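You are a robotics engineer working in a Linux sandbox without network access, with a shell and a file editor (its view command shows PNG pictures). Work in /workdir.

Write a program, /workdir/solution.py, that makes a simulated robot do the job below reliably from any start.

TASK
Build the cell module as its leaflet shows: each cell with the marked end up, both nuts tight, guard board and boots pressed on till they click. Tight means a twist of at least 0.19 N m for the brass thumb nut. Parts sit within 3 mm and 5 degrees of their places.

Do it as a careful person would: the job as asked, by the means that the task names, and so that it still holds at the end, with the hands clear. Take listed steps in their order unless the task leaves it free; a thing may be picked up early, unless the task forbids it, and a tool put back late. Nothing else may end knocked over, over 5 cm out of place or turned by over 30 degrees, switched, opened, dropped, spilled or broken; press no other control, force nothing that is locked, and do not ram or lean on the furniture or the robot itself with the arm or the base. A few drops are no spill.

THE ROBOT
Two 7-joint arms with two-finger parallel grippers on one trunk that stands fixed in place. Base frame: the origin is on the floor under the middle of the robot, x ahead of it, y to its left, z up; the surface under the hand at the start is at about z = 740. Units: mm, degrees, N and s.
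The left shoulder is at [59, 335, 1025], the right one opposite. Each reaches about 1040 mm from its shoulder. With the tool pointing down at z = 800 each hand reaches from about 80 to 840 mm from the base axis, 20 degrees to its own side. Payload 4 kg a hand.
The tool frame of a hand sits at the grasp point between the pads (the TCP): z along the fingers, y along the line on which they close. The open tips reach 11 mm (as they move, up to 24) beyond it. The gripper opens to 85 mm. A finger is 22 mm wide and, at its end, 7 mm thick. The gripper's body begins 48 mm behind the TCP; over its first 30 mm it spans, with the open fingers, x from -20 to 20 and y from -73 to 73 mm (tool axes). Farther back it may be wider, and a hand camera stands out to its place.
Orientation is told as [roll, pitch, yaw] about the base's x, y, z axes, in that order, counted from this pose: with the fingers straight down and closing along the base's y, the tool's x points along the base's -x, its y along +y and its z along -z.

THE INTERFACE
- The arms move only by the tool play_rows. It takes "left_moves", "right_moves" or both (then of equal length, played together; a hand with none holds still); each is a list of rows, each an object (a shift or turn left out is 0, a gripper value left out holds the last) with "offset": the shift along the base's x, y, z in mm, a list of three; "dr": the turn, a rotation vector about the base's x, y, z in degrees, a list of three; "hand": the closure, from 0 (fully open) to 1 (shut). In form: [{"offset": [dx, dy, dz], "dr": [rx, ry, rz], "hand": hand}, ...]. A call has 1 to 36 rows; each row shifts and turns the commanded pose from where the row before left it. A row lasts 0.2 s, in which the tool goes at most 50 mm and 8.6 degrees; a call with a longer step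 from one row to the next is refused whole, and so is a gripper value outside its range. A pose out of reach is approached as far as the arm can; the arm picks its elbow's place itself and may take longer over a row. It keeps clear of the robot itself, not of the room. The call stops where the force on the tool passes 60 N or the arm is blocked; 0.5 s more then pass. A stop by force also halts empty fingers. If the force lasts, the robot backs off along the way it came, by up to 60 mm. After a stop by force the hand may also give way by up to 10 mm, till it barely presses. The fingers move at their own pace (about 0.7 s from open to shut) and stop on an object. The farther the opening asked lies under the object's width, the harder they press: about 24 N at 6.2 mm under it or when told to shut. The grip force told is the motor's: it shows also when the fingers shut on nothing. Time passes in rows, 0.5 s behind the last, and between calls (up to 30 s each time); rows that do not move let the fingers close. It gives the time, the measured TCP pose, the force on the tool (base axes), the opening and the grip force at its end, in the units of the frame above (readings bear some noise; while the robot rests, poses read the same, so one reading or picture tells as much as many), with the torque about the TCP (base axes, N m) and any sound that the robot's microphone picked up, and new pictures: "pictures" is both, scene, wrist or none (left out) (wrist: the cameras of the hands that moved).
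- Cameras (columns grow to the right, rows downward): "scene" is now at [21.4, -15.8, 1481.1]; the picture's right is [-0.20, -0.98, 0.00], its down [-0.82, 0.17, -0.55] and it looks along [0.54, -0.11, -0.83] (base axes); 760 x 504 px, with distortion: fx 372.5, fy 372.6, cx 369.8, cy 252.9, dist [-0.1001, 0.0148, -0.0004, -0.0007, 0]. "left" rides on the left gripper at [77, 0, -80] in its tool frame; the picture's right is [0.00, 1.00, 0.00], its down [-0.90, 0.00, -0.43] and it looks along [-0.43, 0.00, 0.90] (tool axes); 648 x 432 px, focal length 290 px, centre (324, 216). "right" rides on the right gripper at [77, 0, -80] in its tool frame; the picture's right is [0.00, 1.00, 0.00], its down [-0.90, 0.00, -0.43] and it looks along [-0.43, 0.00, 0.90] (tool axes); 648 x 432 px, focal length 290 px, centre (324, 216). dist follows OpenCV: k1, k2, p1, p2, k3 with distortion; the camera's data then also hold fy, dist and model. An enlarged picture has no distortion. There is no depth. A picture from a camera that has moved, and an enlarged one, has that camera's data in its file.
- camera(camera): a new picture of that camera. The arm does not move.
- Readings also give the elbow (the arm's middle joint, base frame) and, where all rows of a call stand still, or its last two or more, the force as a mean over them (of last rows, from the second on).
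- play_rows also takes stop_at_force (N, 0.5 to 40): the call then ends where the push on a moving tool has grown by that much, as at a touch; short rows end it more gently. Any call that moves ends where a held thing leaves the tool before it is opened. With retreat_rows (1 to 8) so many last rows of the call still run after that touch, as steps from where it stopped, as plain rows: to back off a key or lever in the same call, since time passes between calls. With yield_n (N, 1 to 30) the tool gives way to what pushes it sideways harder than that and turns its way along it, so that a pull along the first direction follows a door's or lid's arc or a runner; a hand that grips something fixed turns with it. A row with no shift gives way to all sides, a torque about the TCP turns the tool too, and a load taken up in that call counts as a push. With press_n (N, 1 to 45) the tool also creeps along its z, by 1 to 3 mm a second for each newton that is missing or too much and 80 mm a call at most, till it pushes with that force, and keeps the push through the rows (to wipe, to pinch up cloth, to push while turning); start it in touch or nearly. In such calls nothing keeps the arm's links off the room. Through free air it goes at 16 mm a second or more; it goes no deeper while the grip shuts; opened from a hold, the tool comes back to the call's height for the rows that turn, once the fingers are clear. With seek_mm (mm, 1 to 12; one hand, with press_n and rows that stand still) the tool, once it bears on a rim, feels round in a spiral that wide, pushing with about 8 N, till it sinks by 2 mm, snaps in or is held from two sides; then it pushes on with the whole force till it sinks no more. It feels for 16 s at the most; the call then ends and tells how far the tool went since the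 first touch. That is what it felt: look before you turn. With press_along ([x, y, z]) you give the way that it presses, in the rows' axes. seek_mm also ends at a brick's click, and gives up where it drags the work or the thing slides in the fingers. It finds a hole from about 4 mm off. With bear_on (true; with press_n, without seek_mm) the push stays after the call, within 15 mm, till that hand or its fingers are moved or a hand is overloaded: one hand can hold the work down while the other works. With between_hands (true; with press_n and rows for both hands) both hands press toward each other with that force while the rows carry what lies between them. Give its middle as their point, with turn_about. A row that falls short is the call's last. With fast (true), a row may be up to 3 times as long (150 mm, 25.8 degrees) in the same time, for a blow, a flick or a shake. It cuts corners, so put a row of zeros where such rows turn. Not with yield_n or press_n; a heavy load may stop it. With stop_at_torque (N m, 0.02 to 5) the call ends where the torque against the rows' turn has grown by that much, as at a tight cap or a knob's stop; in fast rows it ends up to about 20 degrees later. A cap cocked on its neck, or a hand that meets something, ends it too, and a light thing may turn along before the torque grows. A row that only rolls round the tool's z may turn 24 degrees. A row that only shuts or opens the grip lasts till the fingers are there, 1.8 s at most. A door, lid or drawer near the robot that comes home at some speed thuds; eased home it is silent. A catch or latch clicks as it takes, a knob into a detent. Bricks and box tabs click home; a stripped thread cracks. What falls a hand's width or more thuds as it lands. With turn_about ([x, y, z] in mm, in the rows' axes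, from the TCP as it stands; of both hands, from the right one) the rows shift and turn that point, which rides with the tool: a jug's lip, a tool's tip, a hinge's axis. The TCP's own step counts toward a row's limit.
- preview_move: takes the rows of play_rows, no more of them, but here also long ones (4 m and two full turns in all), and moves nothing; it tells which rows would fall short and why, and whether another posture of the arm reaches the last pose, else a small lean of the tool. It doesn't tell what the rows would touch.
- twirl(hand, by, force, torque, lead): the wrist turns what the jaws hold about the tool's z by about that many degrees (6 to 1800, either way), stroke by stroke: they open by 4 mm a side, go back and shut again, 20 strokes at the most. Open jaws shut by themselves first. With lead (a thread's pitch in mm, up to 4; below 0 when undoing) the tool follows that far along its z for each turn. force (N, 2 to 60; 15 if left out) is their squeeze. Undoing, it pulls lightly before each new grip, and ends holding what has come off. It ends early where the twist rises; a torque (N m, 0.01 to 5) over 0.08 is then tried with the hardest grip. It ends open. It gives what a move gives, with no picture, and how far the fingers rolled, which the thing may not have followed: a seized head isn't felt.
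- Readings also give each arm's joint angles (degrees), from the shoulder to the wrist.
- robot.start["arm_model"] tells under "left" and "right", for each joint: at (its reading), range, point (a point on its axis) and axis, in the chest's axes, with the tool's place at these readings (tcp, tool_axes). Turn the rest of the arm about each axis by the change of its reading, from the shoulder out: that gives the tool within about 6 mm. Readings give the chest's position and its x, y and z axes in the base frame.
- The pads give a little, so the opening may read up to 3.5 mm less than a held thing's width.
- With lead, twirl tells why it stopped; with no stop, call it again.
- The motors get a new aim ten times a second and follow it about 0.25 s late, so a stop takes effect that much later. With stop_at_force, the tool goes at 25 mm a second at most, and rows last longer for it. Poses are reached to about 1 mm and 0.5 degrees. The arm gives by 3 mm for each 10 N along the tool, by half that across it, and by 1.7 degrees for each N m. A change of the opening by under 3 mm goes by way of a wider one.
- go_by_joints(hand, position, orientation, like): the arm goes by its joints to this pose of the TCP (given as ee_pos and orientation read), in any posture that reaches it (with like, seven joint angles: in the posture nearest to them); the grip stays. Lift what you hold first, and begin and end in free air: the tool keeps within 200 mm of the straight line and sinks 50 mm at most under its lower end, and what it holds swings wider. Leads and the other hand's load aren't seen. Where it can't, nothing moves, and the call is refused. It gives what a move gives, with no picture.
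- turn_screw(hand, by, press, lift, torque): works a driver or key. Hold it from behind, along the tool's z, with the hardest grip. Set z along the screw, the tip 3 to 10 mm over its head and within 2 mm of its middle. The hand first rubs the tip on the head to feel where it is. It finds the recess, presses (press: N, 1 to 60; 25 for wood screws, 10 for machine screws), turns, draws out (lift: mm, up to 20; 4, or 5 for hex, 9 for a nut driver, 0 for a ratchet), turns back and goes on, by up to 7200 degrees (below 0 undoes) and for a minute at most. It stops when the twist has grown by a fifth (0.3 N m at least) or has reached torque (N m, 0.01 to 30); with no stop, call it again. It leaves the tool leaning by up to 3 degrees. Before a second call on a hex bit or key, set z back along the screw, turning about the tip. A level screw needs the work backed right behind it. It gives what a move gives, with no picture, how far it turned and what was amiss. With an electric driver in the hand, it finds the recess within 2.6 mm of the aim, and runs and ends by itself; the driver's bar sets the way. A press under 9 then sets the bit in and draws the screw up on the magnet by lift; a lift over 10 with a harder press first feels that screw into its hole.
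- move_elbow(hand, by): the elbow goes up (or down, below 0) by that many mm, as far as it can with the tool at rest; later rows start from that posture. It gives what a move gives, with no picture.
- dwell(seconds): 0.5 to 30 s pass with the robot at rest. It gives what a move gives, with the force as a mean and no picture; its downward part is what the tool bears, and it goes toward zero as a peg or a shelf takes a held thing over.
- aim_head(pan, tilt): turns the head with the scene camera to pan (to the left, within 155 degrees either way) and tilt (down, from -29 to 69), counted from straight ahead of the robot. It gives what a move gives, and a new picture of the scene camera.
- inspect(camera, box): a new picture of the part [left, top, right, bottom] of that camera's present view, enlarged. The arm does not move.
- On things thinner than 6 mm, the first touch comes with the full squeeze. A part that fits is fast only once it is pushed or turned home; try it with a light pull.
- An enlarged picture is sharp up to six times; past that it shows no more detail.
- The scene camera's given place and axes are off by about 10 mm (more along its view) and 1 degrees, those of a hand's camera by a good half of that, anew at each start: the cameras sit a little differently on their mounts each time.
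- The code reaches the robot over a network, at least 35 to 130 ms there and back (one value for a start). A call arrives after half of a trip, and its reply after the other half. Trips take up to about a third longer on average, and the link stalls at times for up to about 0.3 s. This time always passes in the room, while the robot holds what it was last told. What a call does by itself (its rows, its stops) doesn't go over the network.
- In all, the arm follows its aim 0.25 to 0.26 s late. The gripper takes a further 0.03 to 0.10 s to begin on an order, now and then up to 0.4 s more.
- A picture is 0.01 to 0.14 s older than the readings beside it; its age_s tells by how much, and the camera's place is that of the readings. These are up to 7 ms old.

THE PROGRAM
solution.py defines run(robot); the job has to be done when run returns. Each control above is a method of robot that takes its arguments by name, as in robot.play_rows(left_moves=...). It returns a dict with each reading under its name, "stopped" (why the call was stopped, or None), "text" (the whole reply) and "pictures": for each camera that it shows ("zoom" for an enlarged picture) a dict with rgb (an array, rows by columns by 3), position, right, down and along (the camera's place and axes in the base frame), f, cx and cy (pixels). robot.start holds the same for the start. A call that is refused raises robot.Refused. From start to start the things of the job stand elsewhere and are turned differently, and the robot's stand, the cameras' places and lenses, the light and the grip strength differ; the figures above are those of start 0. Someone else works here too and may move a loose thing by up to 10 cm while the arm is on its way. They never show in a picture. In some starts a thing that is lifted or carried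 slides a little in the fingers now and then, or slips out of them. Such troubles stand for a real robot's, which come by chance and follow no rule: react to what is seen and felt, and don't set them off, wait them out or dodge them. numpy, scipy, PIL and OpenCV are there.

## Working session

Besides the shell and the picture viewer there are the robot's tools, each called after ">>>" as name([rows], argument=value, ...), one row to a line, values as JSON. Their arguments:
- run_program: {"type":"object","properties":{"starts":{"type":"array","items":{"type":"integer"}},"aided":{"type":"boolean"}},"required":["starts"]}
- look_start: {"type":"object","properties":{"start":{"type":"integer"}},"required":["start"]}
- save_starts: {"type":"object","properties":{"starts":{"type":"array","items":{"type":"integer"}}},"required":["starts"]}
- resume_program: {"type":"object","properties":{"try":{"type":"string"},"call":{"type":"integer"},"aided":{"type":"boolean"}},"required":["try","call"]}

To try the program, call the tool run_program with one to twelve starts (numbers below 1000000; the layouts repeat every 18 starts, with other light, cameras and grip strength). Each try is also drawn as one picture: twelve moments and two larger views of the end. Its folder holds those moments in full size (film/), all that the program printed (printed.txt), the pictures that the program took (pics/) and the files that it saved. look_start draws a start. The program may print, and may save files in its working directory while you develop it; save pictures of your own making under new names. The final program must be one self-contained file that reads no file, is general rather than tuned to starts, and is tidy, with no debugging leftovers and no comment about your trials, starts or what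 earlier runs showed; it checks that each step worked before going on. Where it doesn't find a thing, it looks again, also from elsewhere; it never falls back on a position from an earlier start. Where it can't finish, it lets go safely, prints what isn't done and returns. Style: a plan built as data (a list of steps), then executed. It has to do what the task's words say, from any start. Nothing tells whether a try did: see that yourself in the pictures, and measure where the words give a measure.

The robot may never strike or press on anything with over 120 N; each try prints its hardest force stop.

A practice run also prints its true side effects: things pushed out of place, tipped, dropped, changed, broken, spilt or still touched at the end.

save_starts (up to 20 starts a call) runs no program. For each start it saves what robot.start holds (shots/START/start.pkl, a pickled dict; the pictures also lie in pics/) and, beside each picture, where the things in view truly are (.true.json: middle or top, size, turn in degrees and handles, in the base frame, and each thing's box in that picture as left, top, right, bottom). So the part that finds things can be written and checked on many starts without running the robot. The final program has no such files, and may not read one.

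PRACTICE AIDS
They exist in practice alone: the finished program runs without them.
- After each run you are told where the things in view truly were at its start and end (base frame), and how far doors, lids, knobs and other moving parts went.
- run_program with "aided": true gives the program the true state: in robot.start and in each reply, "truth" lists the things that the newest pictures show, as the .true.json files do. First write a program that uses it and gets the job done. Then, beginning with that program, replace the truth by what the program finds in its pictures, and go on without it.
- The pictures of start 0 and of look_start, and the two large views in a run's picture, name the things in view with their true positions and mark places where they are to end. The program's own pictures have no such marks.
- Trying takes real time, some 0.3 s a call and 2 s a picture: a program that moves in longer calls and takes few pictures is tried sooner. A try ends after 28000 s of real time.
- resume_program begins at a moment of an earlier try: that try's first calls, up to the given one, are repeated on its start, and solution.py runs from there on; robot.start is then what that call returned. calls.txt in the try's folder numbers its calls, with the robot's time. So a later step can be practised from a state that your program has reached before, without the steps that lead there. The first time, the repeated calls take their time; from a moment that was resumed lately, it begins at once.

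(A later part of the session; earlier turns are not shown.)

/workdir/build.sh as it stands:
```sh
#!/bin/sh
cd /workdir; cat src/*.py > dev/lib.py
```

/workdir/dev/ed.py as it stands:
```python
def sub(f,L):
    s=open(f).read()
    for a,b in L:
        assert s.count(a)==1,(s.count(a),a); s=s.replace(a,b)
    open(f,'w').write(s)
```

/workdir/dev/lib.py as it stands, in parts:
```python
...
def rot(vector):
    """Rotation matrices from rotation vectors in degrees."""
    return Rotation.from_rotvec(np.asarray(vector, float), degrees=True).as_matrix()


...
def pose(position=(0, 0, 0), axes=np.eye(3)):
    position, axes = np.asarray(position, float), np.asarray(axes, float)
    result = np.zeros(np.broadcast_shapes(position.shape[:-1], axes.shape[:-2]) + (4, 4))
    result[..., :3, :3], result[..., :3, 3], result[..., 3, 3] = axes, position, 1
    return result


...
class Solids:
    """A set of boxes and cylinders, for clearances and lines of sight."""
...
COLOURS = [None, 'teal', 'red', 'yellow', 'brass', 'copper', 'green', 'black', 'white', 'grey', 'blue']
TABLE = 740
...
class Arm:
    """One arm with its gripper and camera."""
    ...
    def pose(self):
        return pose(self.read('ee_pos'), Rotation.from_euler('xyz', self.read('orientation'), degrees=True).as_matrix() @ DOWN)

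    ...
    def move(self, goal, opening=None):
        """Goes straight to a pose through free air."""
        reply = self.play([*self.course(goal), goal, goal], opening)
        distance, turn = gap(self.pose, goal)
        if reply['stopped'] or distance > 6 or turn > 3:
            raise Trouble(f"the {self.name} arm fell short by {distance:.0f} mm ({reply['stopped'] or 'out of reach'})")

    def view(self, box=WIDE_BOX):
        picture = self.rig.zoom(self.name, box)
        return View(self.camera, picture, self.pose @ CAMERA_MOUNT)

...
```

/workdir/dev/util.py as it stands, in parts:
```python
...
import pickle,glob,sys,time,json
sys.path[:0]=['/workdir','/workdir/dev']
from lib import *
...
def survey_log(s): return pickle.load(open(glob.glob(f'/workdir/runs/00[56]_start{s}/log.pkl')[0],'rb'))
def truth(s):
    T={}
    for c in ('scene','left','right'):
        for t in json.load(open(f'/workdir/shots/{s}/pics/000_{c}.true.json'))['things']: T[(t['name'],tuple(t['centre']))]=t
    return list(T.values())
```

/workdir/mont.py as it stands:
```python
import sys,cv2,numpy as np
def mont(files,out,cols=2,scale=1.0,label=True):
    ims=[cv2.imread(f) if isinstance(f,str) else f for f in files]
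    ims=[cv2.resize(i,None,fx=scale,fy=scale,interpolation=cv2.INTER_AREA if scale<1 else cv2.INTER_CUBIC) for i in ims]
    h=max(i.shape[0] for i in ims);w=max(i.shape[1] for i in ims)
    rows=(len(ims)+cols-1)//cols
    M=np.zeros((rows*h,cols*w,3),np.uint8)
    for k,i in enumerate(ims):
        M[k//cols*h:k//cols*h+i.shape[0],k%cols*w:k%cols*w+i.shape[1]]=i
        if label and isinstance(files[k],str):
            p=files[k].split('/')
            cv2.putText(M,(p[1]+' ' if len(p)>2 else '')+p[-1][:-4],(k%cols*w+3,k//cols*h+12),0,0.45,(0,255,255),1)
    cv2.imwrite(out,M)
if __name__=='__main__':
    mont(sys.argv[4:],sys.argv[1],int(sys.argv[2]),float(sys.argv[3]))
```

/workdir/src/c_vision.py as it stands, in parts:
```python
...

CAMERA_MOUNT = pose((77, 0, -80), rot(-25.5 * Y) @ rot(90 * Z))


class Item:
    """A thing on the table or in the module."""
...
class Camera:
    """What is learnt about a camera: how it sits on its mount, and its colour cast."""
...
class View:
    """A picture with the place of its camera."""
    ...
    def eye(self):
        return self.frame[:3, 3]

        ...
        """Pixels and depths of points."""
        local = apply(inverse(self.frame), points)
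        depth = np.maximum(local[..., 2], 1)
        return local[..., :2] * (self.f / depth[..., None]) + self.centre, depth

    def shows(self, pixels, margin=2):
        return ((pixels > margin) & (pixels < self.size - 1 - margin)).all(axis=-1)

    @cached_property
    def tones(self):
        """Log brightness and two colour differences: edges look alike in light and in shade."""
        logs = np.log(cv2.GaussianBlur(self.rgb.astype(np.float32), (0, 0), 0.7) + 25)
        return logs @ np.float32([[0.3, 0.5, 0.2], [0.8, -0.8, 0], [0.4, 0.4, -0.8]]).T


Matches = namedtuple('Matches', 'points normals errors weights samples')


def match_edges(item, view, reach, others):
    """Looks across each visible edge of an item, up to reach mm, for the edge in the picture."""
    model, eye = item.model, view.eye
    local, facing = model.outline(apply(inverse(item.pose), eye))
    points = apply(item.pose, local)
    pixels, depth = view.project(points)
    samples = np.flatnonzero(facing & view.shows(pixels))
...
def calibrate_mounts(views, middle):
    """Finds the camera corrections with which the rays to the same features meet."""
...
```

>>> run_program(starts=[18,21,22,23,24,25,28,29,30,31,32,35], aided=true)

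```text
start 18: the program ran to its end; ended at 67 s after 40 calls; force stops 0; side effects: none; picture: runs/012_start18/film.png
truly, at the start (base frame, mm): module base middle [408.0, -58.0, 798.0], turned -165.0 degrees; temperature sensor middle [546.0, 96.0, 769.0], turned 177.0 degrees; teal cell middle [415.0, 150.0, 775.0], turned 172.0 degrees; teal cell middle [616.0, 150.0, 781.0], turned 137.0 degrees; teal cell middle [510.0, 150.0, 781.0], turned -176.0 degrees; teal cell middle [669.0, 205.0, 781.0], turned -129.0 degrees; teal cell middle [563.0, 150.0, 781.0], turned -82.0 degrees; teal cell middle [616.0, 205.0, 781.0], turned -35.0 degrees; teal cell middle [563.0, 205.0, 781.0], turned 12.0 degrees; teal cell middle [669.0, 150.0, 781.0], turned 59.0 degrees; spacer sleeve middle [360.0, -305.0, 765.0], turned 24.0 degrees; spacer sleeve middle [686.0, -346.0, 765.0], turned -119.0 degrees; upper cell holder middle [737.0, 15.0, 760.0], turned -90.0 degrees; copper bus plate middle [635.0, 50.0, 757.0], turned -90.0 degrees; copper bus plate middle [635.0, -35.0, 757.0], turned -90.0 degrees; clamp cover middle [737.0, -200.0, 764.0], turned -90.0 degrees
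truly, at the end (base frame, mm): module base middle [408.0, -58.0, 798.0], turned -165.0 degrees; temperature sensor middle [546.0, 96.0, 769.0], turned 177.0 degrees; teal cell middle [415.0, 150.0, 775.0], turned 172.0 degrees; teal cell middle [616.0, 150.0, 781.0], turned 137.0 degrees; teal cell middle [510.0, 150.0, 781.0], turned -176.0 degrees; teal cell middle [669.0, 205.0, 781.0], turned -129.0 degrees; teal cell middle [563.0, 150.0, 781.0], turned -82.0 degrees; teal cell middle [616.0, 205.0, 781.0], turned -35.0 degrees; teal cell middle [563.0, 205.0, 781.0], turned 12.0 degrees; teal cell middle [669.0, 150.0, 781.0], turned 59.0 degrees; spacer sleeve middle [686.0, -346.0, 765.0], turned -119.0 degrees; upper cell holder middle [737.0, 15.0, 760.0], turned -90.0 degrees; copper bus plate middle [635.0, 50.0, 757.0], turned -90.0 degrees; copper bus plate middle [635.0, -35.0, 757.0], turned -90.0 degrees; clamp cover middle [737.0, -200.0, 764.0], turned -90.0 degrees; brass thumb nut middle [565.0, -215.0, 753.0], turned -90.0 degrees

start 21: the program ran to its end; ended at 71 s after 40 calls; force stops 0; side effects: none; picture: runs/012_start21/film.png
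truly, at the start (base frame, mm): module base middle [419.0, -110.0, 798.0], turned -45.0 degrees; temperature sensor middle [563.0, 4.0, 769.0], turned -13.0 degrees; teal cell middle [425.0, 91.0, 750.0], turned -90.0 degrees; teal cell middle [616.0, 40.0, 781.0], turned 137.0 degrees; teal cell middle [510.0, 40.0, 781.0], turned -176.0 degrees; teal cell middle [669.0, 96.0, 781.0], turned -129.0 degrees; teal cell middle [563.0, 40.0, 781.0], turned -82.0 degrees; teal cell middle [616.0, 95.0, 781.0], turned -35.0 degrees; teal cell middle [563.0, 95.0, 781.0], turned 12.0 degrees; teal cell middle [669.0, 41.0, 781.0], turned 59.0 degrees; spacer sleeve middle [435.0, -380.0, 747.0], turned -77.0 degrees; spacer sleeve middle [668.0, -361.0, 771.0], turned 22.0 degrees; upper cell holder middle [738.0, -94.0, 760.0], turned -90.0 degrees; copper bus plate middle [636.0, -60.0, 757.0], turned -90.0 degrees; copper bus plate middle [637.0, -145.0, 757.0], turned -90.0 degrees; clamp cover middle [757.0, -344.0, 764.0], turned -95.0 degrees
truly, at the end (base frame, mm): module base middle [419.0, -110.0, 798.0], turned -45.0 degrees; temperature sensor middle [563.0, 4.0, 769.0], turned -13.0 degrees; teal cell middle [425.0, 91.0, 750.0], turned -90.0 degrees; teal cell middle [616.0, 40.0, 781.0], turned 137.0 degrees; teal cell middle [510.0, 40.0, 781.0], turned -176.0 degrees; teal cell middle [669.0, 96.0, 781.0], turned -129.0 degrees; teal cell middle [563.0, 40.0, 781.0], turned -82.0 degrees; teal cell middle [616.0, 95.0, 781.0], turned -35.0 degrees; teal cell middle [563.0, 95.0, 781.0], turned 12.0 degrees; teal cell middle [669.0, 41.0, 781.0], turned 59.0 degrees; spacer sleeve middle [435.0, -380.0, 747.0], turned -77.0 degrees; spacer sleeve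 middle [668.0, -361.0, 771.0], turned 22.0 degrees; upper cell holder middle [738.0, -94.0, 760.0], turned -90.0 degrees; copper bus plate middle [636.0, -60.0, 757.0], turned -90.0 degrees; copper bus plate middle [637.0, -145.0, 757.0], turned -90.0 degrees; clamp cover middle [757.0, -344.0, 764.0], turned -95.0 degrees

start 22: the program ran to its end; ended at 70 s after 40 calls; force stops 0; side effects: none; picture: runs/012_start22/film.png
truly, at the start (base frame, mm): module base middle [464.0, -118.0, 798.0], turned -21.0 degrees; temperature sensor middle [486.0, 26.0, 746.0], turned 100.0 degrees; teal cell middle [545.0, 140.0, 781.0], turned -169.0 degrees; teal cell middle [632.0, 7.0, 781.0], turned -118.0 degrees; teal cell middle [560.0, 50.0, 781.0], turned -176.0 degrees; teal cell middle [719.0, 105.0, 781.0], turned -129.0 degrees; teal cell middle [588.0, 4.0, 781.0], turned -72.0 degrees; teal cell middle [666.0, 105.0, 781.0], turned -35.0 degrees; teal cell middle [613.0, 105.0, 781.0], turned 12.0 degrees; teal cell middle [719.0, 50.0, 781.0], turned 59.0 degrees; spacer sleeve middle [657.0, -425.0, 771.0], turned -120.0 degrees; spacer sleeve middle [475.0, -304.0, 765.0], turned -64.0 degrees; upper cell holder middle [796.0, -93.0, 760.0], turned 86.0 degrees; copper bus plate middle [685.0, -50.0, 757.0], turned -90.0 degrees; copper bus plate middle [685.0, -135.0, 757.0], turned -90.0 degrees; clamp cover middle [787.0, -300.0, 764.0], turned -90.0 degrees
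truly, at the end (base frame, mm): module base middle [464.0, -118.0, 798.0], turned -21.0 degrees; temperature sensor middle [486.0, 26.0, 746.0], turned 100.0 degrees; teal cell middle [545.0, 140.0, 781.0], turned -169.0 degrees; teal cell middle [632.0, 7.0, 781.0], turned -118.0 degrees; teal cell middle [560.0, 50.0, 781.0], turned -176.0 degrees; teal cell middle [719.0, 105.0, 781.0], turned -129.0 degrees; teal cell middle [588.0, 4.0, 781.0], turned -72.0 degrees; teal cell middle [666.0, 105.0, 781.0], turned -35.0 degrees; teal cell middle [613.0, 105.0, 781.0], turned 12.0 degrees; teal cell middle [719.0, 50.0, 781.0], turned 59.0 degrees; spacer sleeve middle [657.0, -425.0, 771.0], turned -120.0 degrees; upper cell holder middle [796.0, -93.0, 760.0], turned 86.0 degrees; copper bus plate middle [685.0, -50.0, 757.0], turned -90.0 degrees; copper bus plate middle [685.0, -135.0, 757.0], turned -90.0 degrees; clamp cover middle [787.0, -300.0, 764.0], turned -90.0 degrees; brass thumb nut middle [578.0, -340.0, 753.0], turned -137.0 degrees

start 23: the program crashed; ended at 31 s after 24 calls; force stops 0; side effects: none; picture: runs/012_start23/film.png
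truly, at the start (base frame, mm): module base middle [514.0, -15.0, 799.0], turned -173.0 degrees; temperature sensor middle [765.0, 241.0, 769.0], turned -60.0 degrees; teal cell middle [562.0, 239.0, 781.0], turned 164.0 degrees; teal cell middle [702.0, 99.0, 781.0], turned -89.0 degrees; teal cell middle [560.0, 150.0, 781.0], turned -176.0 degrees; teal cell middle [719.0, 205.0, 781.0], turned -129.0 degrees; teal cell middle [595.0, 109.0, 781.0], turned 35.0 degrees; teal cell middle [666.0, 205.0, 781.0], turned -35.0 degrees; teal cell middle [613.0, 205.0, 781.0], turned 12.0 degrees; teal cell middle [719.0, 150.0, 781.0], turned 59.0 degrees; spacer sleeve middle [427.0, -159.0, 765.0], turned 3.0 degrees; spacer sleeve middle [869.0, -166.0, 747.0], turned -97.0 degrees; upper cell holder middle [787.0, 15.0, 760.0], turned -90.0 degrees; copper bus plate middle [685.0, 50.0, 757.0], turned -90.0 degrees; copper bus plate middle [685.0, -35.0, 757.0], turned -90.0 degrees; clamp cover middle [787.0, -200.0, 764.0], turned -90.0 degrees
truly, at the end (base frame, mm): module base middle [514.0, -15.0, 799.0], turned -173.0 degrees; temperature sensor middle [765.0, 241.0, 769.0], turned -60.0 degrees; teal cell middle [562.0, 239.0, 781.0], turned 164.0 degrees; teal cell middle [702.0, 99.0, 781.0], turned -89.0 degrees; teal cell middle [560.0, 150.0, 781.0], turned -176.0 degrees; teal cell middle [719.0, 205.0, 781.0], turned -129.0 degrees; teal cell middle [595.0, 109.0, 781.0], turned 35.0 degrees; teal cell middle [666.0, 205.0, 781.0], turned -35.0 degrees; teal cell middle [613.0, 205.0, 781.0], turned 12.0 degrees; teal cell middle [719.0, 150.0, 781.0], turned 59.0 degrees; spacer sleeve middle [427.0, -159.0, 765.0], turned 3.0 degrees;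 spacer sleeve middle [869.0, -166.0, 747.0], turned -97.0 degrees; upper cell holder middle [787.0, 15.0, 760.0], turned -90.0 degrees; copper bus plate middle [685.0, 50.0, 757.0], turned -90.0 degrees; copper bus plate middle [685.0, -35.0, 757.0], turned -90.0 degrees; clamp cover middle [787.0, -200.0, 764.0], turned -90.0 degrees
Traceback (most recent call last):
  File "solution.py", line 592, in run
    a.move(a.rest)
    ~~~~~~^^^^^^^^
  File "solution.py", line 553, in move
    raise Trouble(f"the {self.name} arm fell short by {distance:.0f} mm ({reply['stopped'] or 'out of reach'})")
<run_path>.Trouble: the left arm fell short by 7 mm (out of reach)

start 24: the program ran to its end; ended at 68 s after 40 calls; force stops 0; side effects: none; picture: runs/012_start24/film.png
truly, at the start (base frame, mm): module base middle [508.0, -58.0, 801.0], turned 76.0 degrees; temperature sensor middle [834.0, 201.0, 763.0], turned -95.0 degrees; teal cell middle [384.0, 97.0, 775.0], turned -73.0 degrees; teal cell middle [616.0, 100.0, 781.0], turned 137.0 degrees; teal cell middle [510.0, 100.0, 781.0], turned -176.0 degrees; teal cell middle [669.0, 155.0, 781.0], turned -129.0 degrees; teal cell middle [563.0, 100.0, 781.0], turned -82.0 degrees; teal cell middle [616.0, 155.0, 781.0], turned -35.0 degrees; teal cell middle [563.0, 155.0, 781.0], turned 12.0 degrees; teal cell middle [669.0, 100.0, 781.0], turned 59.0 degrees; spacer sleeve middle [625.0, -391.0, 765.0], turned 32.0 degrees; spacer sleeve middle [423.0, -256.0, 765.0], turned -1.0 degrees; upper cell holder middle [737.0, -35.0, 760.0], turned -90.0 degrees; copper bus plate middle [635.0, 0.0, 757.0], turned -90.0 degrees; copper bus plate middle [635.0, -85.0, 757.0], turned -90.0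 degrees; clamp cover middle [739.0, -235.0, 764.0], turned 76.0 degrees
truly, at the end (base frame, mm): module base middle [508.0, -58.0, 801.0], turned 76.0 degrees; temperature sensor middle [834.0, 201.0, 763.0], turned -95.0 degrees; teal cell middle [384.0, 97.0, 775.0], turned -73.0 degrees; teal cell middle [616.0, 100.0, 781.0], turned 137.0 degrees; teal cell middle [510.0, 100.0, 781.0], turned -176.0 degrees; teal cell middle [669.0, 155.0, 781.0], turned -129.0 degrees; teal cell middle [563.0, 100.0, 781.0], turned -82.0 degrees; teal cell middle [616.0, 155.0, 781.0], turned -35.0 degrees; teal cell middle [563.0, 155.0, 781.0], turned 12.0 degrees; teal cell middle [669.0, 100.0, 781.0], turned 59.0 degrees; spacer sleeve middle [625.0, -391.0, 765.0], turned 32.0 degrees; spacer sleeve middle [423.0, -256.0, 765.0], turned -1.0 degrees; upper cell holder middle [737.0, -35.0, 760.0], turned -90.0 degrees; copper bus plate middle [635.0, 0.0, 757.0], turned -90.0 degrees; copper bus plate middle [635.0, -85.0, 757.0], turned -90.0 degrees; clamp cover middle [739.0, -235.0, 764.0], turned 76.0 degrees

start 25: the program ran to its end; ended at 65 s after 40 calls; force stops 0; side effects: none; picture: runs/012_start25/film.png
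truly, at the start (base frame, mm): module base middle [438.0, -6.0, 798.0], turned 105.0 degrees; temperature sensor middle [567.0, -81.0, 769.0], turned -3.0 degrees; teal cell middle [441.0, 194.0, 775.0], turned -31.0 degrees; teal cell middle [616.0, 150.0, 781.0], turned 137.0 degrees; teal cell middle [510.0, 150.0, 781.0], turned -176.0 degrees; teal cell middle [669.0, 205.0, 781.0], turned -129.0 degrees; teal cell middle [569.0, 31.0, 781.0], turned -158.0 degrees; teal cell middle [616.0, 205.0, 781.0], turned -35.0 degrees; teal cell middle [563.0, 205.0, 781.0], turned 12.0 degrees; teal cell middle [669.0, 150.0, 781.0], turned 59.0 degrees; spacer sleeve middle [712.0, -320.0, 771.0], turned 164.0 degrees; spacer sleeve middle [675.0, -217.0, 771.0], turned 147.0 degrees; upper cell holder middle [737.0, 15.0, 760.0], turned -90.0 degrees; copper bus plate middle [635.0, 50.0, 757.0], turned -90.0 degrees; copper bus plate middle [635.0, -35.0, 757.0], turned -90.0 degrees; clamp cover middle [472.0, -252.0, 761.0], turned 18.0 degrees
truly, at the end (base frame, mm): module base middle [438.0, -6.0, 798.0], turned 105.0 degrees; temperature sensor middle [567.0, -81.0, 769.0], turned -3.0 degrees; teal cell middle [441.0, 194.0, 775.0], turned -31.0 degrees; teal cell middle [616.0, 150.0, 781.0], turned 137.0 degrees; teal cell middle [510.0, 150.0, 781.0], turned -176.0 degrees; teal cell middle [669.0, 205.0, 781.0], turned -129.0 degrees; teal cell middle [569.0, 31.0, 781.0], turned -158.0 degrees; teal cell middle [616.0, 205.0, 781.0], turned -35.0 degrees; teal cell middle [563.0, 205.0, 781.0], turned 12.0 degrees; teal cell middle [669.0, 150.0, 781.0], turned 59.0 degrees; spacer sleeve middle [712.0, -320.0, 771.0], turned 164.0 degrees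; spacer sleeve middle [675.0, -217.0, 771.0], turned 147.0 degrees; upper cell holder middle [737.0, 15.0, 760.0], turned -90.0 degrees; copper bus plate middle [635.0, 50.0, 757.0], turned -90.0 degrees; copper bus plate middle [635.0, -35.0, 757.0], turned -90.0 degrees; clamp cover middle [472.0, -252.0, 761.0], turned 18.0 degrees

start 28: the program crashed; ended at 33 s after 24 calls; force stops 0; side effects: none; picture: runs/012_start28/film.png
truly, at the start (base frame, mm): module base middle [418.0, -89.0, 798.0], turned 155.0 degrees; temperature sensor middle [656.0, 102.0, 769.0], turned 64.0 degrees; teal cell middle [289.0, 165.0, 775.0], turned 71.0 degrees; teal cell middle [608.0, 111.0, 781.0], turned 176.0 degrees; teal cell middle [513.0, 146.0, 781.0], turned -176.0 degrees; teal cell middle [672.0, 201.0, 781.0], turned -129.0 degrees; teal cell middle [530.0, 103.0, 781.0], turned 29.0 degrees; teal cell middle [619.0, 201.0, 781.0], turned -35.0 degrees; teal cell middle [566.0, 201.0, 781.0], turned 12.0 degrees; teal cell middle [672.0, 146.0, 781.0], turned 59.0 degrees; spacer sleeve middle [651.0, -348.0, 767.0], turned -10.0 degrees; spacer sleeve middle [755.0, -321.0, 771.0], turned -115.0 degrees; upper cell holder middle [747.0, 25.0, 760.0], turned 93.0 degrees; copper bus plate middle [638.0, 46.0, 757.0], turned -90.0 degrees; copper bus plate middle [638.0, -39.0, 757.0], turned -90.0 degrees; clamp cover middle [766.0, -194.0, 764.0], turned 98.0 degrees
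truly, at the end (base frame, mm): module base middle [418.0, -89.0, 798.0], turned 155.0 degrees; temperature sensor middle [656.0, 102.0, 769.0], turned 64.0 degrees; teal cell middle [289.0, 165.0, 775.0], turned 71.0 degrees; teal cell middle [608.0, 111.0, 781.0], turned 176.0 degrees; teal cell middle [513.0, 146.0, 781.0], turned -176.0 degrees; teal cell middle [672.0, 201.0, 781.0], turned -129.0 degrees; teal cell middle [530.0, 103.0, 781.0], turned 29.0 degrees; teal cell middle [619.0, 201.0, 781.0], turned -35.0 degrees; teal cell middle [566.0, 201.0, 781.0], turned 12.0 degrees; teal cell middle [672.0, 146.0, 781.0], turned 59.0 degrees; spacer sleeve middle [651.0, -348.0, 767.0], turned -10.0 degrees; spacer sleeve middle [755.0, -321.0, 771.0], turned -115.0 degrees; upper cell holder middle [747.0, 25.0, 760.0], turned 93.0 degrees; copper bus plate middle [638.0, 46.0, 757.0], turned -90.0 degrees; copper bus plate middle [638.0, -39.0, 757.0], turned -90.0 degrees; clamp cover middle [766.0, -194.0, 764.0], turned 98.0 degrees
Traceback (most recent call last):
  File "solution.py", line 592, in run
    a.move(a.rest)
    ~~~~~~^^^^^^^^
  File "solution.py", line 553, in move
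    raise Trouble(f"the {self.name} arm fell short by {distance:.0f} mm ({reply['stopped'] or 'out of reach'})")
<run_path>.Trouble: the left arm fell short by 7 mm (out of reach)

start 29: the program ran to its end; ended at 66 s after 40 calls; force stops 0; side effects: none; picture: runs/012_start29/film.png
truly, at the start (base frame, mm): module base middle [575.0, 10.0, 801.0], turned -90.0 degrees; temperature sensor middle [568.0, 258.0, 760.0], turned 96.0 degrees; teal cell middle [390.0, 140.0, 775.0], turned 23.0 degrees; teal cell middle [666.0, 200.0, 781.0], turned 137.0 degrees; teal cell middle [560.0, 200.0, 781.0], turned -176.0 degrees; teal cell middle [719.0, 255.0, 781.0], turned -129.0 degrees; teal cell middle [604.0, 160.0, 781.0], turned -11.0 degrees; teal cell middle [666.0, 255.0, 781.0], turned -35.0 degrees; teal cell middle [613.0, 255.0, 781.0], turned 12.0 degrees; teal cell middle [719.0, 200.0, 781.0], turned 59.0 degrees; spacer sleeve middle [749.0, -56.0, 771.0], turned -15.0 degrees; spacer sleeve middle [473.0, -51.0, 747.0], turned 100.0 degrees; upper cell holder middle [787.0, 65.0, 760.0], turned -90.0 degrees; copper bus plate middle [685.0, 100.0, 757.0], turned -90.0 degrees; copper bus plate middle [685.0, 15.0, 757.0], turned -90.0 degrees; clamp cover middle [806.0, -210.0, 764.0], turned -80.0 degrees
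truly, at the end (base frame, mm): module base middle [575.0, 10.0, 801.0], turned -90.0 degrees; temperature sensor middle [568.0, 258.0, 760.0], turned 96.0 degrees; teal cell middle [390.0, 140.0, 775.0], turned 23.0 degrees; teal cell middle [666.0, 200.0, 781.0], turned 137.0 degrees; teal cell middle [560.0, 200.0, 781.0], turned -176.0 degrees; teal cell middle [719.0, 255.0, 781.0], turned -129.0 degrees; teal cell middle [604.0, 160.0, 781.0], turned -11.0 degrees; teal cell middle [666.0, 255.0, 781.0], turned -35.0 degrees; teal cell middle [613.0, 255.0, 781.0], turned 12.0 degrees; teal cell middle [719.0, 200.0, 781.0], turned 59.0 degrees; spacer sleeve middle [473.0, -51.0, 747.0], turned 100.0 degrees; upper cell holder middle [787.0, 65.0, 760.0], turned -90.0 degrees; copper bus plate middle [685.0, 100.0, 757.0], turned -90.0 degrees; copper bus plate middle [685.0, 15.0, 757.0], turned -90.0 degrees; clamp cover middle [806.0, -210.0, 764.0], turned -80.0 degrees; brass thumb nut middle [589.0, -288.0, 748.0], turned 116.0 degrees

start 30: the program ran to its end; ended at 66 s after 40 calls; force stops 0; side effects: none; picture: runs/012_start30/film.png
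truly, at the start (base frame, mm): module base middle [465.0, -83.0, 798.0], turned 35.0 degrees; temperature sensor middle [765.0, -102.0, 769.0], turned 30.0 degrees; teal cell middle [475.0, 192.0, 751.0], turned 90.0 degrees; teal cell middle [637.0, 107.0, 781.0], turned 163.0 degrees; teal cell middle [560.0, 150.0, 781.0], turned -176.0 degrees; teal cell middle [719.0, 205.0, 781.0], turned -129.0 degrees; teal cell middle [590.0, 103.0, 781.0], turned 95.0 degrees; teal cell middle [666.0, 205.0, 781.0], turned -35.0 degrees; teal cell middle [613.0, 205.0, 781.0], turned 12.0 degrees; teal cell middle [719.0, 150.0, 781.0], turned 59.0 degrees; spacer sleeve middle [463.0, 90.0, 765.0], turned 121.0 degrees; spacer sleeve middle [440.0, -282.0, 765.0], turned -129.0 degrees; upper cell holder middle [787.0, 15.0, 760.0], turned -90.0 degrees; copper bus plate middle [685.0, 50.0, 757.0], turned -90.0 degrees; copper bus plate middle [685.0, -35.0, 757.0], turned -90.0 degrees; clamp cover middle [783.0, -230.0, 764.0], turned -103.0 degrees
truly, at the end (base frame, mm): module base middle [465.0, -83.0, 798.0], turned 35.0 degrees; teal cell middle [475.0, 192.0, 751.0], turned 90.0 degrees; teal cell middle [637.0, 107.0, 781.0], turned 163.0 degrees; teal cell middle [560.0, 150.0, 781.0], turned -176.0 degrees; teal cell middle [719.0, 205.0, 781.0], turned -129.0 degrees; teal cell middle [590.0, 103.0, 781.0], turned 95.0 degrees; teal cell middle [666.0, 205.0, 781.0], turned -35.0 degrees; teal cell middle [613.0, 205.0, 781.0], turned 12.0 degrees; teal cell middle [719.0, 150.0, 781.0], turned 59.0 degrees; spacer sleeve middle [463.0, 90.0, 765.0], turned 121.0 degrees; spacer sleeve middle [440.0, -282.0, 765.0], turned -129.0 degrees; upper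 cell holder middle [787.0, 15.0, 760.0], turned -90.0 degrees; copper bus plate middle [685.0, 50.0, 757.0], turned -90.0 degrees; copper bus plate middle [685.0, -35.0, 757.0], turned -90.0 degrees; clamp cover middle [783.0, -230.0, 764.0], turned -103.0 degrees; brass thumb nut middle [560.0, -270.0, 753.0], turned 110.0 degrees

start 31: the program ran to its end; ended at 57 s after 40 calls; force stops 0; side effects: none; picture: runs/012_start31/film.png
truly, at the start (base frame, mm): module base middle [442.0, -21.0, 799.0], turned -156.0 degrees; temperature sensor middle [805.0, 74.0, 763.0], turned -173.0 degrees; teal cell middle [281.0, 145.0, 775.0], turned -82.0 degrees; teal cell middle [599.0, -68.0, 781.0], turned 24.0 degrees; teal cell middle [510.0, 200.0, 781.0], turned -176.0 degrees; teal cell middle [669.0, 255.0, 781.0], turned -129.0 degrees; teal cell middle [563.0, 200.0, 781.0], turned -82.0 degrees; teal cell middle [616.0, 255.0, 781.0], turned -35.0 degrees; teal cell middle [563.0, 255.0, 781.0], turned 12.0 degrees; teal cell middle [669.0, 200.0, 781.0], turned 59.0 degrees; spacer sleeve middle [679.0, -293.0, 765.0], turned -137.0 degrees; spacer sleeve middle [466.0, -251.0, 771.0], turned 126.0 degrees; upper cell holder middle [737.0, 65.0, 760.0], turned -90.0 degrees; copper bus plate middle [635.0, 100.0, 757.0], turned -90.0 degrees; copper bus plate middle [635.0, 15.0, 757.0], turned -90.0 degrees; clamp cover middle [737.0, -150.0, 764.0], turned -90.0 degrees
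truly, at the end (base frame, mm): module base middle [442.0, -21.0, 799.0], turned -156.0 degrees; temperature sensor middle [805.0, 74.0, 763.0], turned -173.0 degrees; teal cell middle [599.0, -68.0, 781.0], turned 24.0 degrees; teal cell middle [510.0, 200.0, 781.0], turned -176.0 degrees; teal cell middle [669.0, 255.0, 781.0], turned -129.0 degrees; teal cell middle [563.0, 200.0, 781.0], turned -82.0 degrees; teal cell middle [616.0, 255.0, 781.0], turned -35.0 degrees; teal cell middle [563.0, 255.0, 781.0], turned 12.0 degrees; teal cell middle [669.0, 200.0, 781.0], turned 59.0 degrees; spacer sleeve middle [679.0, -293.0, 765.0], turned -137.0 degrees; spacer sleeve middle [466.0, -251.0, 771.0], turned 126.0 degrees; upper cell holder middle [737.0, 65.0, 760.0], turned -90.0 degrees; copper bus plate middle [635.0, 100.0, 757.0], turned -90.0 degrees; copper bus plate middle [635.0, 15.0, 757.0], turned -90.0 degrees; clamp cover middle [737.0, -150.0, 764.0], turned -90.0 degrees; brass thumb nut middle [547.0, -289.0, 749.0], turned -118.0 degrees

start 32: the program ran to its end; ended at 66 s after 40 calls; force stops 0; side effects: none; picture: runs/012_start32/film.png
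truly, at the start (base frame, mm): module base middle [420.0, 53.0, 798.0], turned -37.0 degrees; temperature sensor middle [513.0, 312.0, 769.0], turned 46.0 degrees; teal cell middle [413.0, 339.0, 751.0], turned -93.0 degrees; teal cell middle [616.0, 250.0, 781.0], turned 137.0 degrees; teal cell middle [510.0, 250.0, 781.0], turned -176.0 degrees; teal cell middle [669.0, 305.0, 781.0], turned -129.0 degrees; teal cell middle [563.0, 250.0, 781.0], turned -82.0 degrees; teal cell middle [616.0, 305.0, 781.0], turned -35.0 degrees; teal cell middle [563.0, 305.0, 781.0], turned 12.0 degrees; teal cell middle [669.0, 250.0, 781.0], turned 59.0 degrees; spacer sleeve middle [808.0, -110.0, 765.0], turned 59.0 degrees; spacer sleeve middle [678.0, -58.0, 771.0], turned 74.0 degrees; upper cell holder middle [737.0, 115.0, 760.0], turned -90.0 degrees; copper bus plate middle [635.0, 150.0, 757.0], turned -90.0 degrees; copper bus plate middle [635.0, 65.0, 757.0], turned -90.0 degrees; clamp cover middle [737.0, -100.0, 764.0], turned -90.0 degrees
truly, at the end (base frame, mm): module base middle [420.0, 53.0, 798.0], turned -37.0 degrees; temperature sensor middle [513.0, 312.0, 769.0], turned 46.0 degrees; teal cell middle [413.0, 339.0, 751.0], turned -93.0 degrees; teal cell middle [616.0, 250.0, 781.0], turned 137.0 degrees; teal cell middle [510.0, 250.0, 781.0], turned -176.0 degrees; teal cell middle [669.0, 305.0, 781.0], turned -129.0 degrees; teal cell middle [563.0, 250.0, 781.0], turned -82.0 degrees; teal cell middle [616.0, 305.0, 781.0], turned -35.0 degrees; teal cell middle [563.0, 305.0, 781.0], turned 12.0 degrees; teal cell middle [669.0, 250.0, 781.0], turned 59.0 degrees; spacer sleeve middle [808.0, -110.0, 765.0], turned 59.0 degrees; spacer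 sleeve middle [678.0, -58.0, 771.0], turned 74.0 degrees; upper cell holder middle [737.0, 115.0, 760.0], turned -90.0 degrees; copper bus plate middle [635.0, 150.0, 757.0], turned -90.0 degrees; copper bus plate middle [635.0, 65.0, 757.0], turned -90.0 degrees; clamp cover middle [737.0, -100.0, 764.0], turned -90.0 degrees

start 35: the program ran to its end; ended at 62 s after 40 calls; force stops 0; side effects: none; picture: runs/012_start35/film.png
truly, at the start (base frame, mm): module base middle [505.0, -41.0, 798.0], turned -73.0 degrees; temperature sensor middle [725.0, 109.0, 769.0], turned -64.0 degrees; teal cell middle [561.0, 231.0, 781.0], turned -30.0 degrees; teal cell middle [683.0, 54.0, 781.0], turned 87.0 degrees; teal cell middle [610.0, 150.0, 781.0], turned -176.0 degrees; teal cell middle [769.0, 205.0, 781.0], turned -129.0 degrees; teal cell middle [667.0, 11.0, 781.0], turned 86.0 degrees; teal cell middle [716.0, 205.0, 781.0], turned -35.0 degrees; teal cell middle [663.0, 205.0, 781.0], turned 12.0 degrees; teal cell middle [769.0, 150.0, 781.0], turned 59.0 degrees; spacer sleeve middle [491.0, -320.0, 765.0], turned -79.0 degrees; spacer sleeve middle [665.0, -237.0, 771.0], turned -139.0 degrees; upper cell holder middle [837.0, 15.0, 760.0], turned -90.0 degrees; copper bus plate middle [735.0, 50.0, 757.0], turned -90.0 degrees; copper bus plate middle [735.0, -35.0, 757.0], turned -90.0 degrees; clamp cover middle [837.0, -200.0, 764.0], turned -90.0 degrees
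truly, at the end (base frame, mm): module base middle [505.0, -41.0, 798.0], turned -73.0 degrees; temperature sensor middle [725.0, 109.0, 769.0], turned -64.0 degrees; teal cell middle [561.0, 231.0, 781.0], turned -30.0 degrees; teal cell middle [683.0, 54.0, 781.0], turned 87.0 degrees; teal cell middle [610.0, 150.0, 781.0], turned -176.0 degrees; teal cell middle [769.0, 205.0, 781.0], turned -129.0 degrees; teal cell middle [667.0, 11.0, 781.0], turned 86.0 degrees; teal cell middle [716.0, 205.0, 781.0], turned -35.0 degrees; teal cell middle [663.0, 205.0, 781.0], turned 12.0 degrees; teal cell middle [769.0, 150.0, 781.0], turned 59.0 degrees; spacer sleeve middle [491.0, -320.0, 765.0], turned -79.0 degrees; spacer sleeve middle [665.0, -237.0, 771.0], turned -139.0 degrees; upper cell holder middle [837.0, 15.0, 760.0], turned -90.0 degrees; copper bus plate middle [735.0, 50.0, 757.0], turned -90.0 degrees; copper bus plate middle [735.0, -35.0, 757.0], turned -90.0 degrees; clamp cover middle [837.0, -200.0, 764.0], turned -90.0 degrees
```

```bash
cd /workdir
cat >> dev/util.py <<'E'
def mkview(cam,l):
    v=View.__new__(View); v.camera=cam; v.rgb=l['rgb']; v.given=l['given']; v.f=l['f']; v.centre=l['centre']; v.size=np.array(v.rgb.shape[1::-1]); v.blockers=Solids(*l['blockers']) if 'blockers' in l else Solids([],[],[]); return v
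NEW=[18,21,22,24,25,29,30,31,32,35]
def load(s):
    cams={n:Camera() for n in ('left','right','scene')}; cams['first']=cams['scene']
    if s>=18:
        L=pickle.load(open(f'/workdir/runs/012_start{s}/log.pkl','rb'))
        V=[mkview(cams[l['name']],l) for l in L['views']][1:]
    else:
        V=[View(cams[l['h']],l['pic'],None if l['h']=='scene' else pose(*l['pose'])@CAMERA_MOUNT) for l in survey_log(s) if 'dist' not in l['pic']]
    T=truth(s%18); mid=np.mean([t['centre'] for t in T if 'plate' in t['name']],axis=0)+[-11,-46,0]
    f=f'/workdir/dev/cache/cal{s}.pkl'
    if not os.path.exists(f):
        calibrate_mounts(V,mid); pickle.dump({n:c.correction for n,c in cams.items()},open(f,'wb'))
    for n,c in pickle.load(open(f,'rb')).items(): cams[n].correction=c
    del cams['first']
    if hasattr(lib,'balance_colours'): lib.balance_colours(V)
    return V,cams,mid,T
E
mkdir -p dev/cache; cat >> src/c_vision.py <<'E'
def balance_colours(views):
    """Scales each camera's colours so that the table comes out a neutral grey of 1."""
    for camera in {view.camera for view in views}:
        pixels = np.concatenate([view.rgb[::6, ::6].reshape(-1, 3) for view in views if view.camera is camera]) + 1.0
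        grey = np.ones(3)
        for least in (0.65, 0.85, 0.9):
            scaled = pixels / grey
            grey = np.median(pixels[(scaled.min(axis=1) > least * scaled.max(axis=1)) & (pixels[:, 1] > 45)], axis=0)
        camera.balance = np.float32(1 / grey)


E
./build.sh; python3 - <<'E'
import sys; sys.path.insert(0,'/workdir/dev')
from util import *
from multiprocessing import Pool
def job(s):
    t=time.time(); V,cams,mid,T=load(s)
    H=[]
    for n,c in cams.items():
        hsv=np.concatenate([cv2.cvtColor(cv2.GaussianBlur(v.rgb,(0,0),1)*c.balance,cv2.COLOR_RGB2HSV).reshape(-1,3) for v in V if v.camera is c])
        hsv=hsv[hsv[:,2]>.25]
        H.append(np.histogram2d(hsv[:,1],(hsv[:,0]+30)%360,bins=(100,360),range=((0,1),(0,360)))[0])
    return s,time.time()-t,[np.round(1/c.balance).astype(int).tolist() for c in cams.values()],H
R=Pool(2).map(job,NEW+list(range(18)))
for r in R: print(r[0],round(r[1]),r[2])
H=sum(sum(r[3]) for r in R)
im=cv2.applyColorMap(np.uint8(np.clip((np.log10(H+1)-1.5)*70,0,255)),cv2.COLORMAP_TURBO); im=cv2.resize(im[:,:290],None,fx=5,fy=5,interpolation=0)
for h in range(-30,260,10): cv2.putText(im,str(h),((h+30)*5,12),0,.4,(255,255,255)); cv2.line(im,((h+30)*5,0),((h+30)*5,500),(90,90,90))
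for s in range(1,10): cv2.line(im,(0,s*50),(1450,s*50),(90,90,90))
cv2.imwrite('pics/m.png',im)
E
```

```text
18 4 [[111, 111, 106], [103, 99, 94], [113, 112, 107]]
21 4 [[112, 118, 115], [117, 118, 113], [113, 120, 119]]
22 4 [[168, 163, 148], [138, 140, 129], [139, 139, 129]]
24 4 [[128, 129, 122], [113, 107, 97], [121, 121, 112]]
25 4 [[113, 113, 109], [119, 119, 112], [118, 115, 108]]
29 4 [[151, 138, 127], [120, 124, 125], [133, 132, 130]]
30 4 [[153, 152, 143], [124, 119, 117], [129, 131, 124]]
31 4 [[119, 116, 107], [108, 110, 105], [100, 102, 97]]
32 4 [[123, 122, 117], [126, 127, 125], [126, 128, 128]]
35 5 [[138, 131, 121], [57, 67, 75], [116, 109, 100]]
0 3 [[140, 133, 122], [123, 118, 110], [130, 128, 120]]
1 3 [[121, 120, 112], [117, 115, 105], [119, 111, 99]]
2 3 [[126, 118, 104], [108, 101, 89], [121, 113, 100]]
3 3 [[147, 142, 128], [126, 121, 110], [142, 135, 115]]
4 3 [[126, 121, 109], [114, 110, 100], [128, 121, 108]]
5 3 [[126, 119, 110], [125, 114, 104], [139, 129, 118]]
6 3 [[133, 127, 121], [117, 121, 119], [132, 130, 123]]
7 3 [[107, 103, 97], [113, 117, 118], [108, 111, 112]]
8 3 [[122, 113, 101], [111, 106, 93], [122, 108, 93]]
9 3 [[113, 111, 101], [101, 100, 93], [122, 122, 114]]
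10 3 [[121, 122, 115], [106, 107, 100], [119, 119, 114]]
11 3 [[146, 147, 137], [143, 144, 126], [106, 106, 100]]
12 4 [[170, 160, 148], [129, 128, 118], [153, 160, 158]]
13 3 [[127, 126, 118], [112, 113, 105], [115, 116, 108]]
14 3 [[115, 116, 114], [121, 121, 116], [121, 121, 118]]
15 3 [[149, 141, 128], [149, 139, 123], [155, 152, 140]]
16 4 [[134, 133, 125], [127, 129, 123], [139, 130, 116]]
17 4 [[153, 145, 135], [130, 121, 110], [163, 157, 144]]
```

View /workdir/pics/m.png

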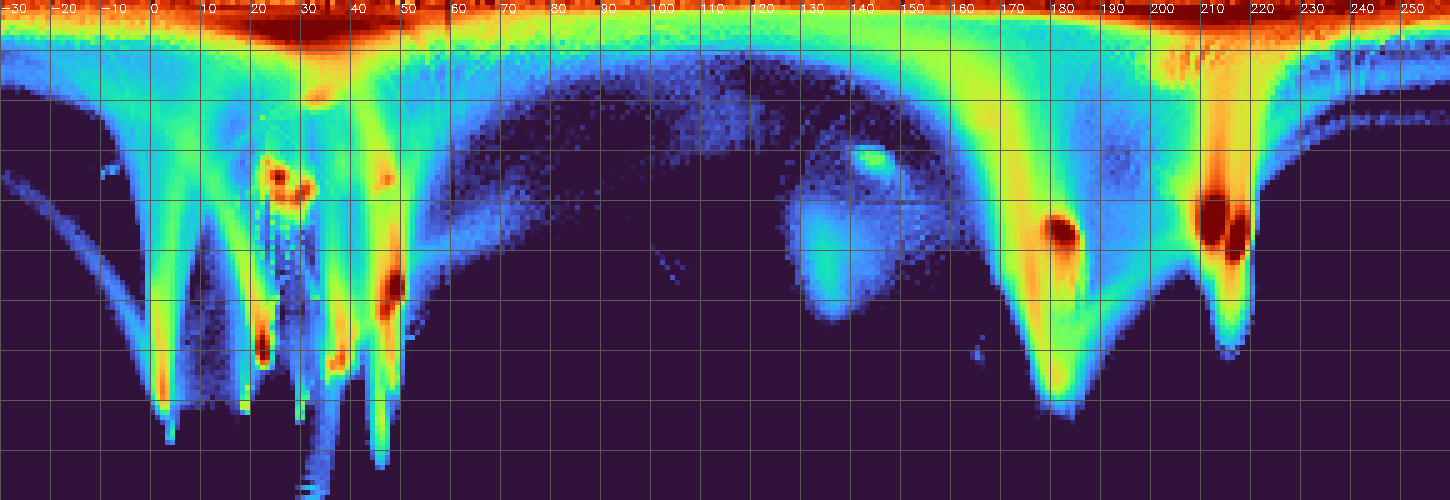

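```bash
cd /workdir && python3 - <<'E'
import sys,pickle; sys.path.insert(0,'/workdir/dev')
from ed import sub
sub('src/c_vision.py',[('''        grey = np.ones(3)
        for least in (0.65, 0.85, 0.9):
            scaled = pixels / grey
            grey = np.median(pixels[(scaled.min(axis=1) > least * scaled.max(axis=1)) & (pixels[:, 1] > 45)], axis=0)
        camera.balance = np.float32(1 / grey)
''','''        weakest = pixels.min(axis=1)
        camera.balance = np.float32(1 / np.median(pixels[weakest > 0.68 * np.percentile(weakest, 85)], axis=0))
'''),('''

Matches =''','''
    @cached_property
    def colours(self):
        """For each pixel, one bit for each of COLOURS that it may be."""
        smooth = cv2.GaussianBlur(self.rgb, (0, 0), 0.7) * self.camera.balance
        hue, strength, value = cv2.split(cv2.cvtColor(smooth, cv2.COLOR_RGB2HSV))
        masks = {name: ((hue - low) % 360 < high - low) & (strength > least) & (strength * value > 0.09)
                 for name, (low, high, least) in HUES.items()}
        patch = np.ones((int(26 * self.f / (self.eye[2] - TABLE)) | 1,) * 2)
        masks['black'] = (value < 0.5) & (strength * value < 0.1)
        masks['grey'] = (value > 0.42) & (strength < 0.25)
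        masks['white'] = masks['grey'] & (value > np.maximum(1.22 * cv2.morphologyEx(value, cv2.MORPH_OPEN, patch), 1))
        return sum(masks[name].astype(np.uint16) << bit for bit, name in enumerate(COLOURS) if name)


Matches ='''),('''rot(90 * Z))
''','''rot(90 * Z))
HUES = {'red': (-20, 11, 0.4), 'copper': (11, 29, 0.35), 'brass': (29, 43, 0.4), 'yellow': (42, 62, 0.35),
        'green': (105, 158, 0.28), 'teal': (158, 195, 0.2), 'blue': (200, 225, 0.25)}
''')])
E
./build.sh; python3 - <<'E'
import sys; sys.path.insert(0,'/workdir/dev')
from util import *
PAL=dict(teal=(160,160,0),red=(0,0,255),yellow=(0,255,255),brass=(0,150,200),copper=(40,90,220),green=(0,255,0),black=(0,0,0),grey=(128,128,128),white=(255,255,255),blue=(200,80,0))
ims=[]
for s,ks in ((35,(3,15)),(21,(13,3)),(31,(12,17)),(18,(17,7))):
    V,cams,mid,T=load(s); print([np.round(1/c.balance) for c in cams.values()])
    for k in ks:
        v=V[k]; im=np.zeros(v.rgb.shape,np.uint8); im[:]=(255,0,255)
        for n,c in PAL.items(): im[v.colours>>COLOURS.index(n)&1>0]=c
        ims+=[cv2.resize(i,(648,432)) for i in (v.rgb[:,:,::-1],im)]
mont(ims,'pics/m.png',4,0.7)
E
```

```text
[array([143., 136., 126.], dtype=float32), array([122., 114., 105.], dtype=float32), array([119., 111., 102.], dtype=float32)]
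[array([117., 123., 120.], dtype=float32), array([122., 124., 119.], dtype=float32), array([116., 123., 122.], dtype=float32)]
[array([121., 118., 109.], dtype=float32), array([112., 115., 110.], dtype=float32), array([102., 104.,  99.], dtype=float32)]
[array([115., 116., 110.], dtype=float32), array([107., 103.,  98.], dtype=float32), array([115., 114., 109.], dtype=float32)]
```

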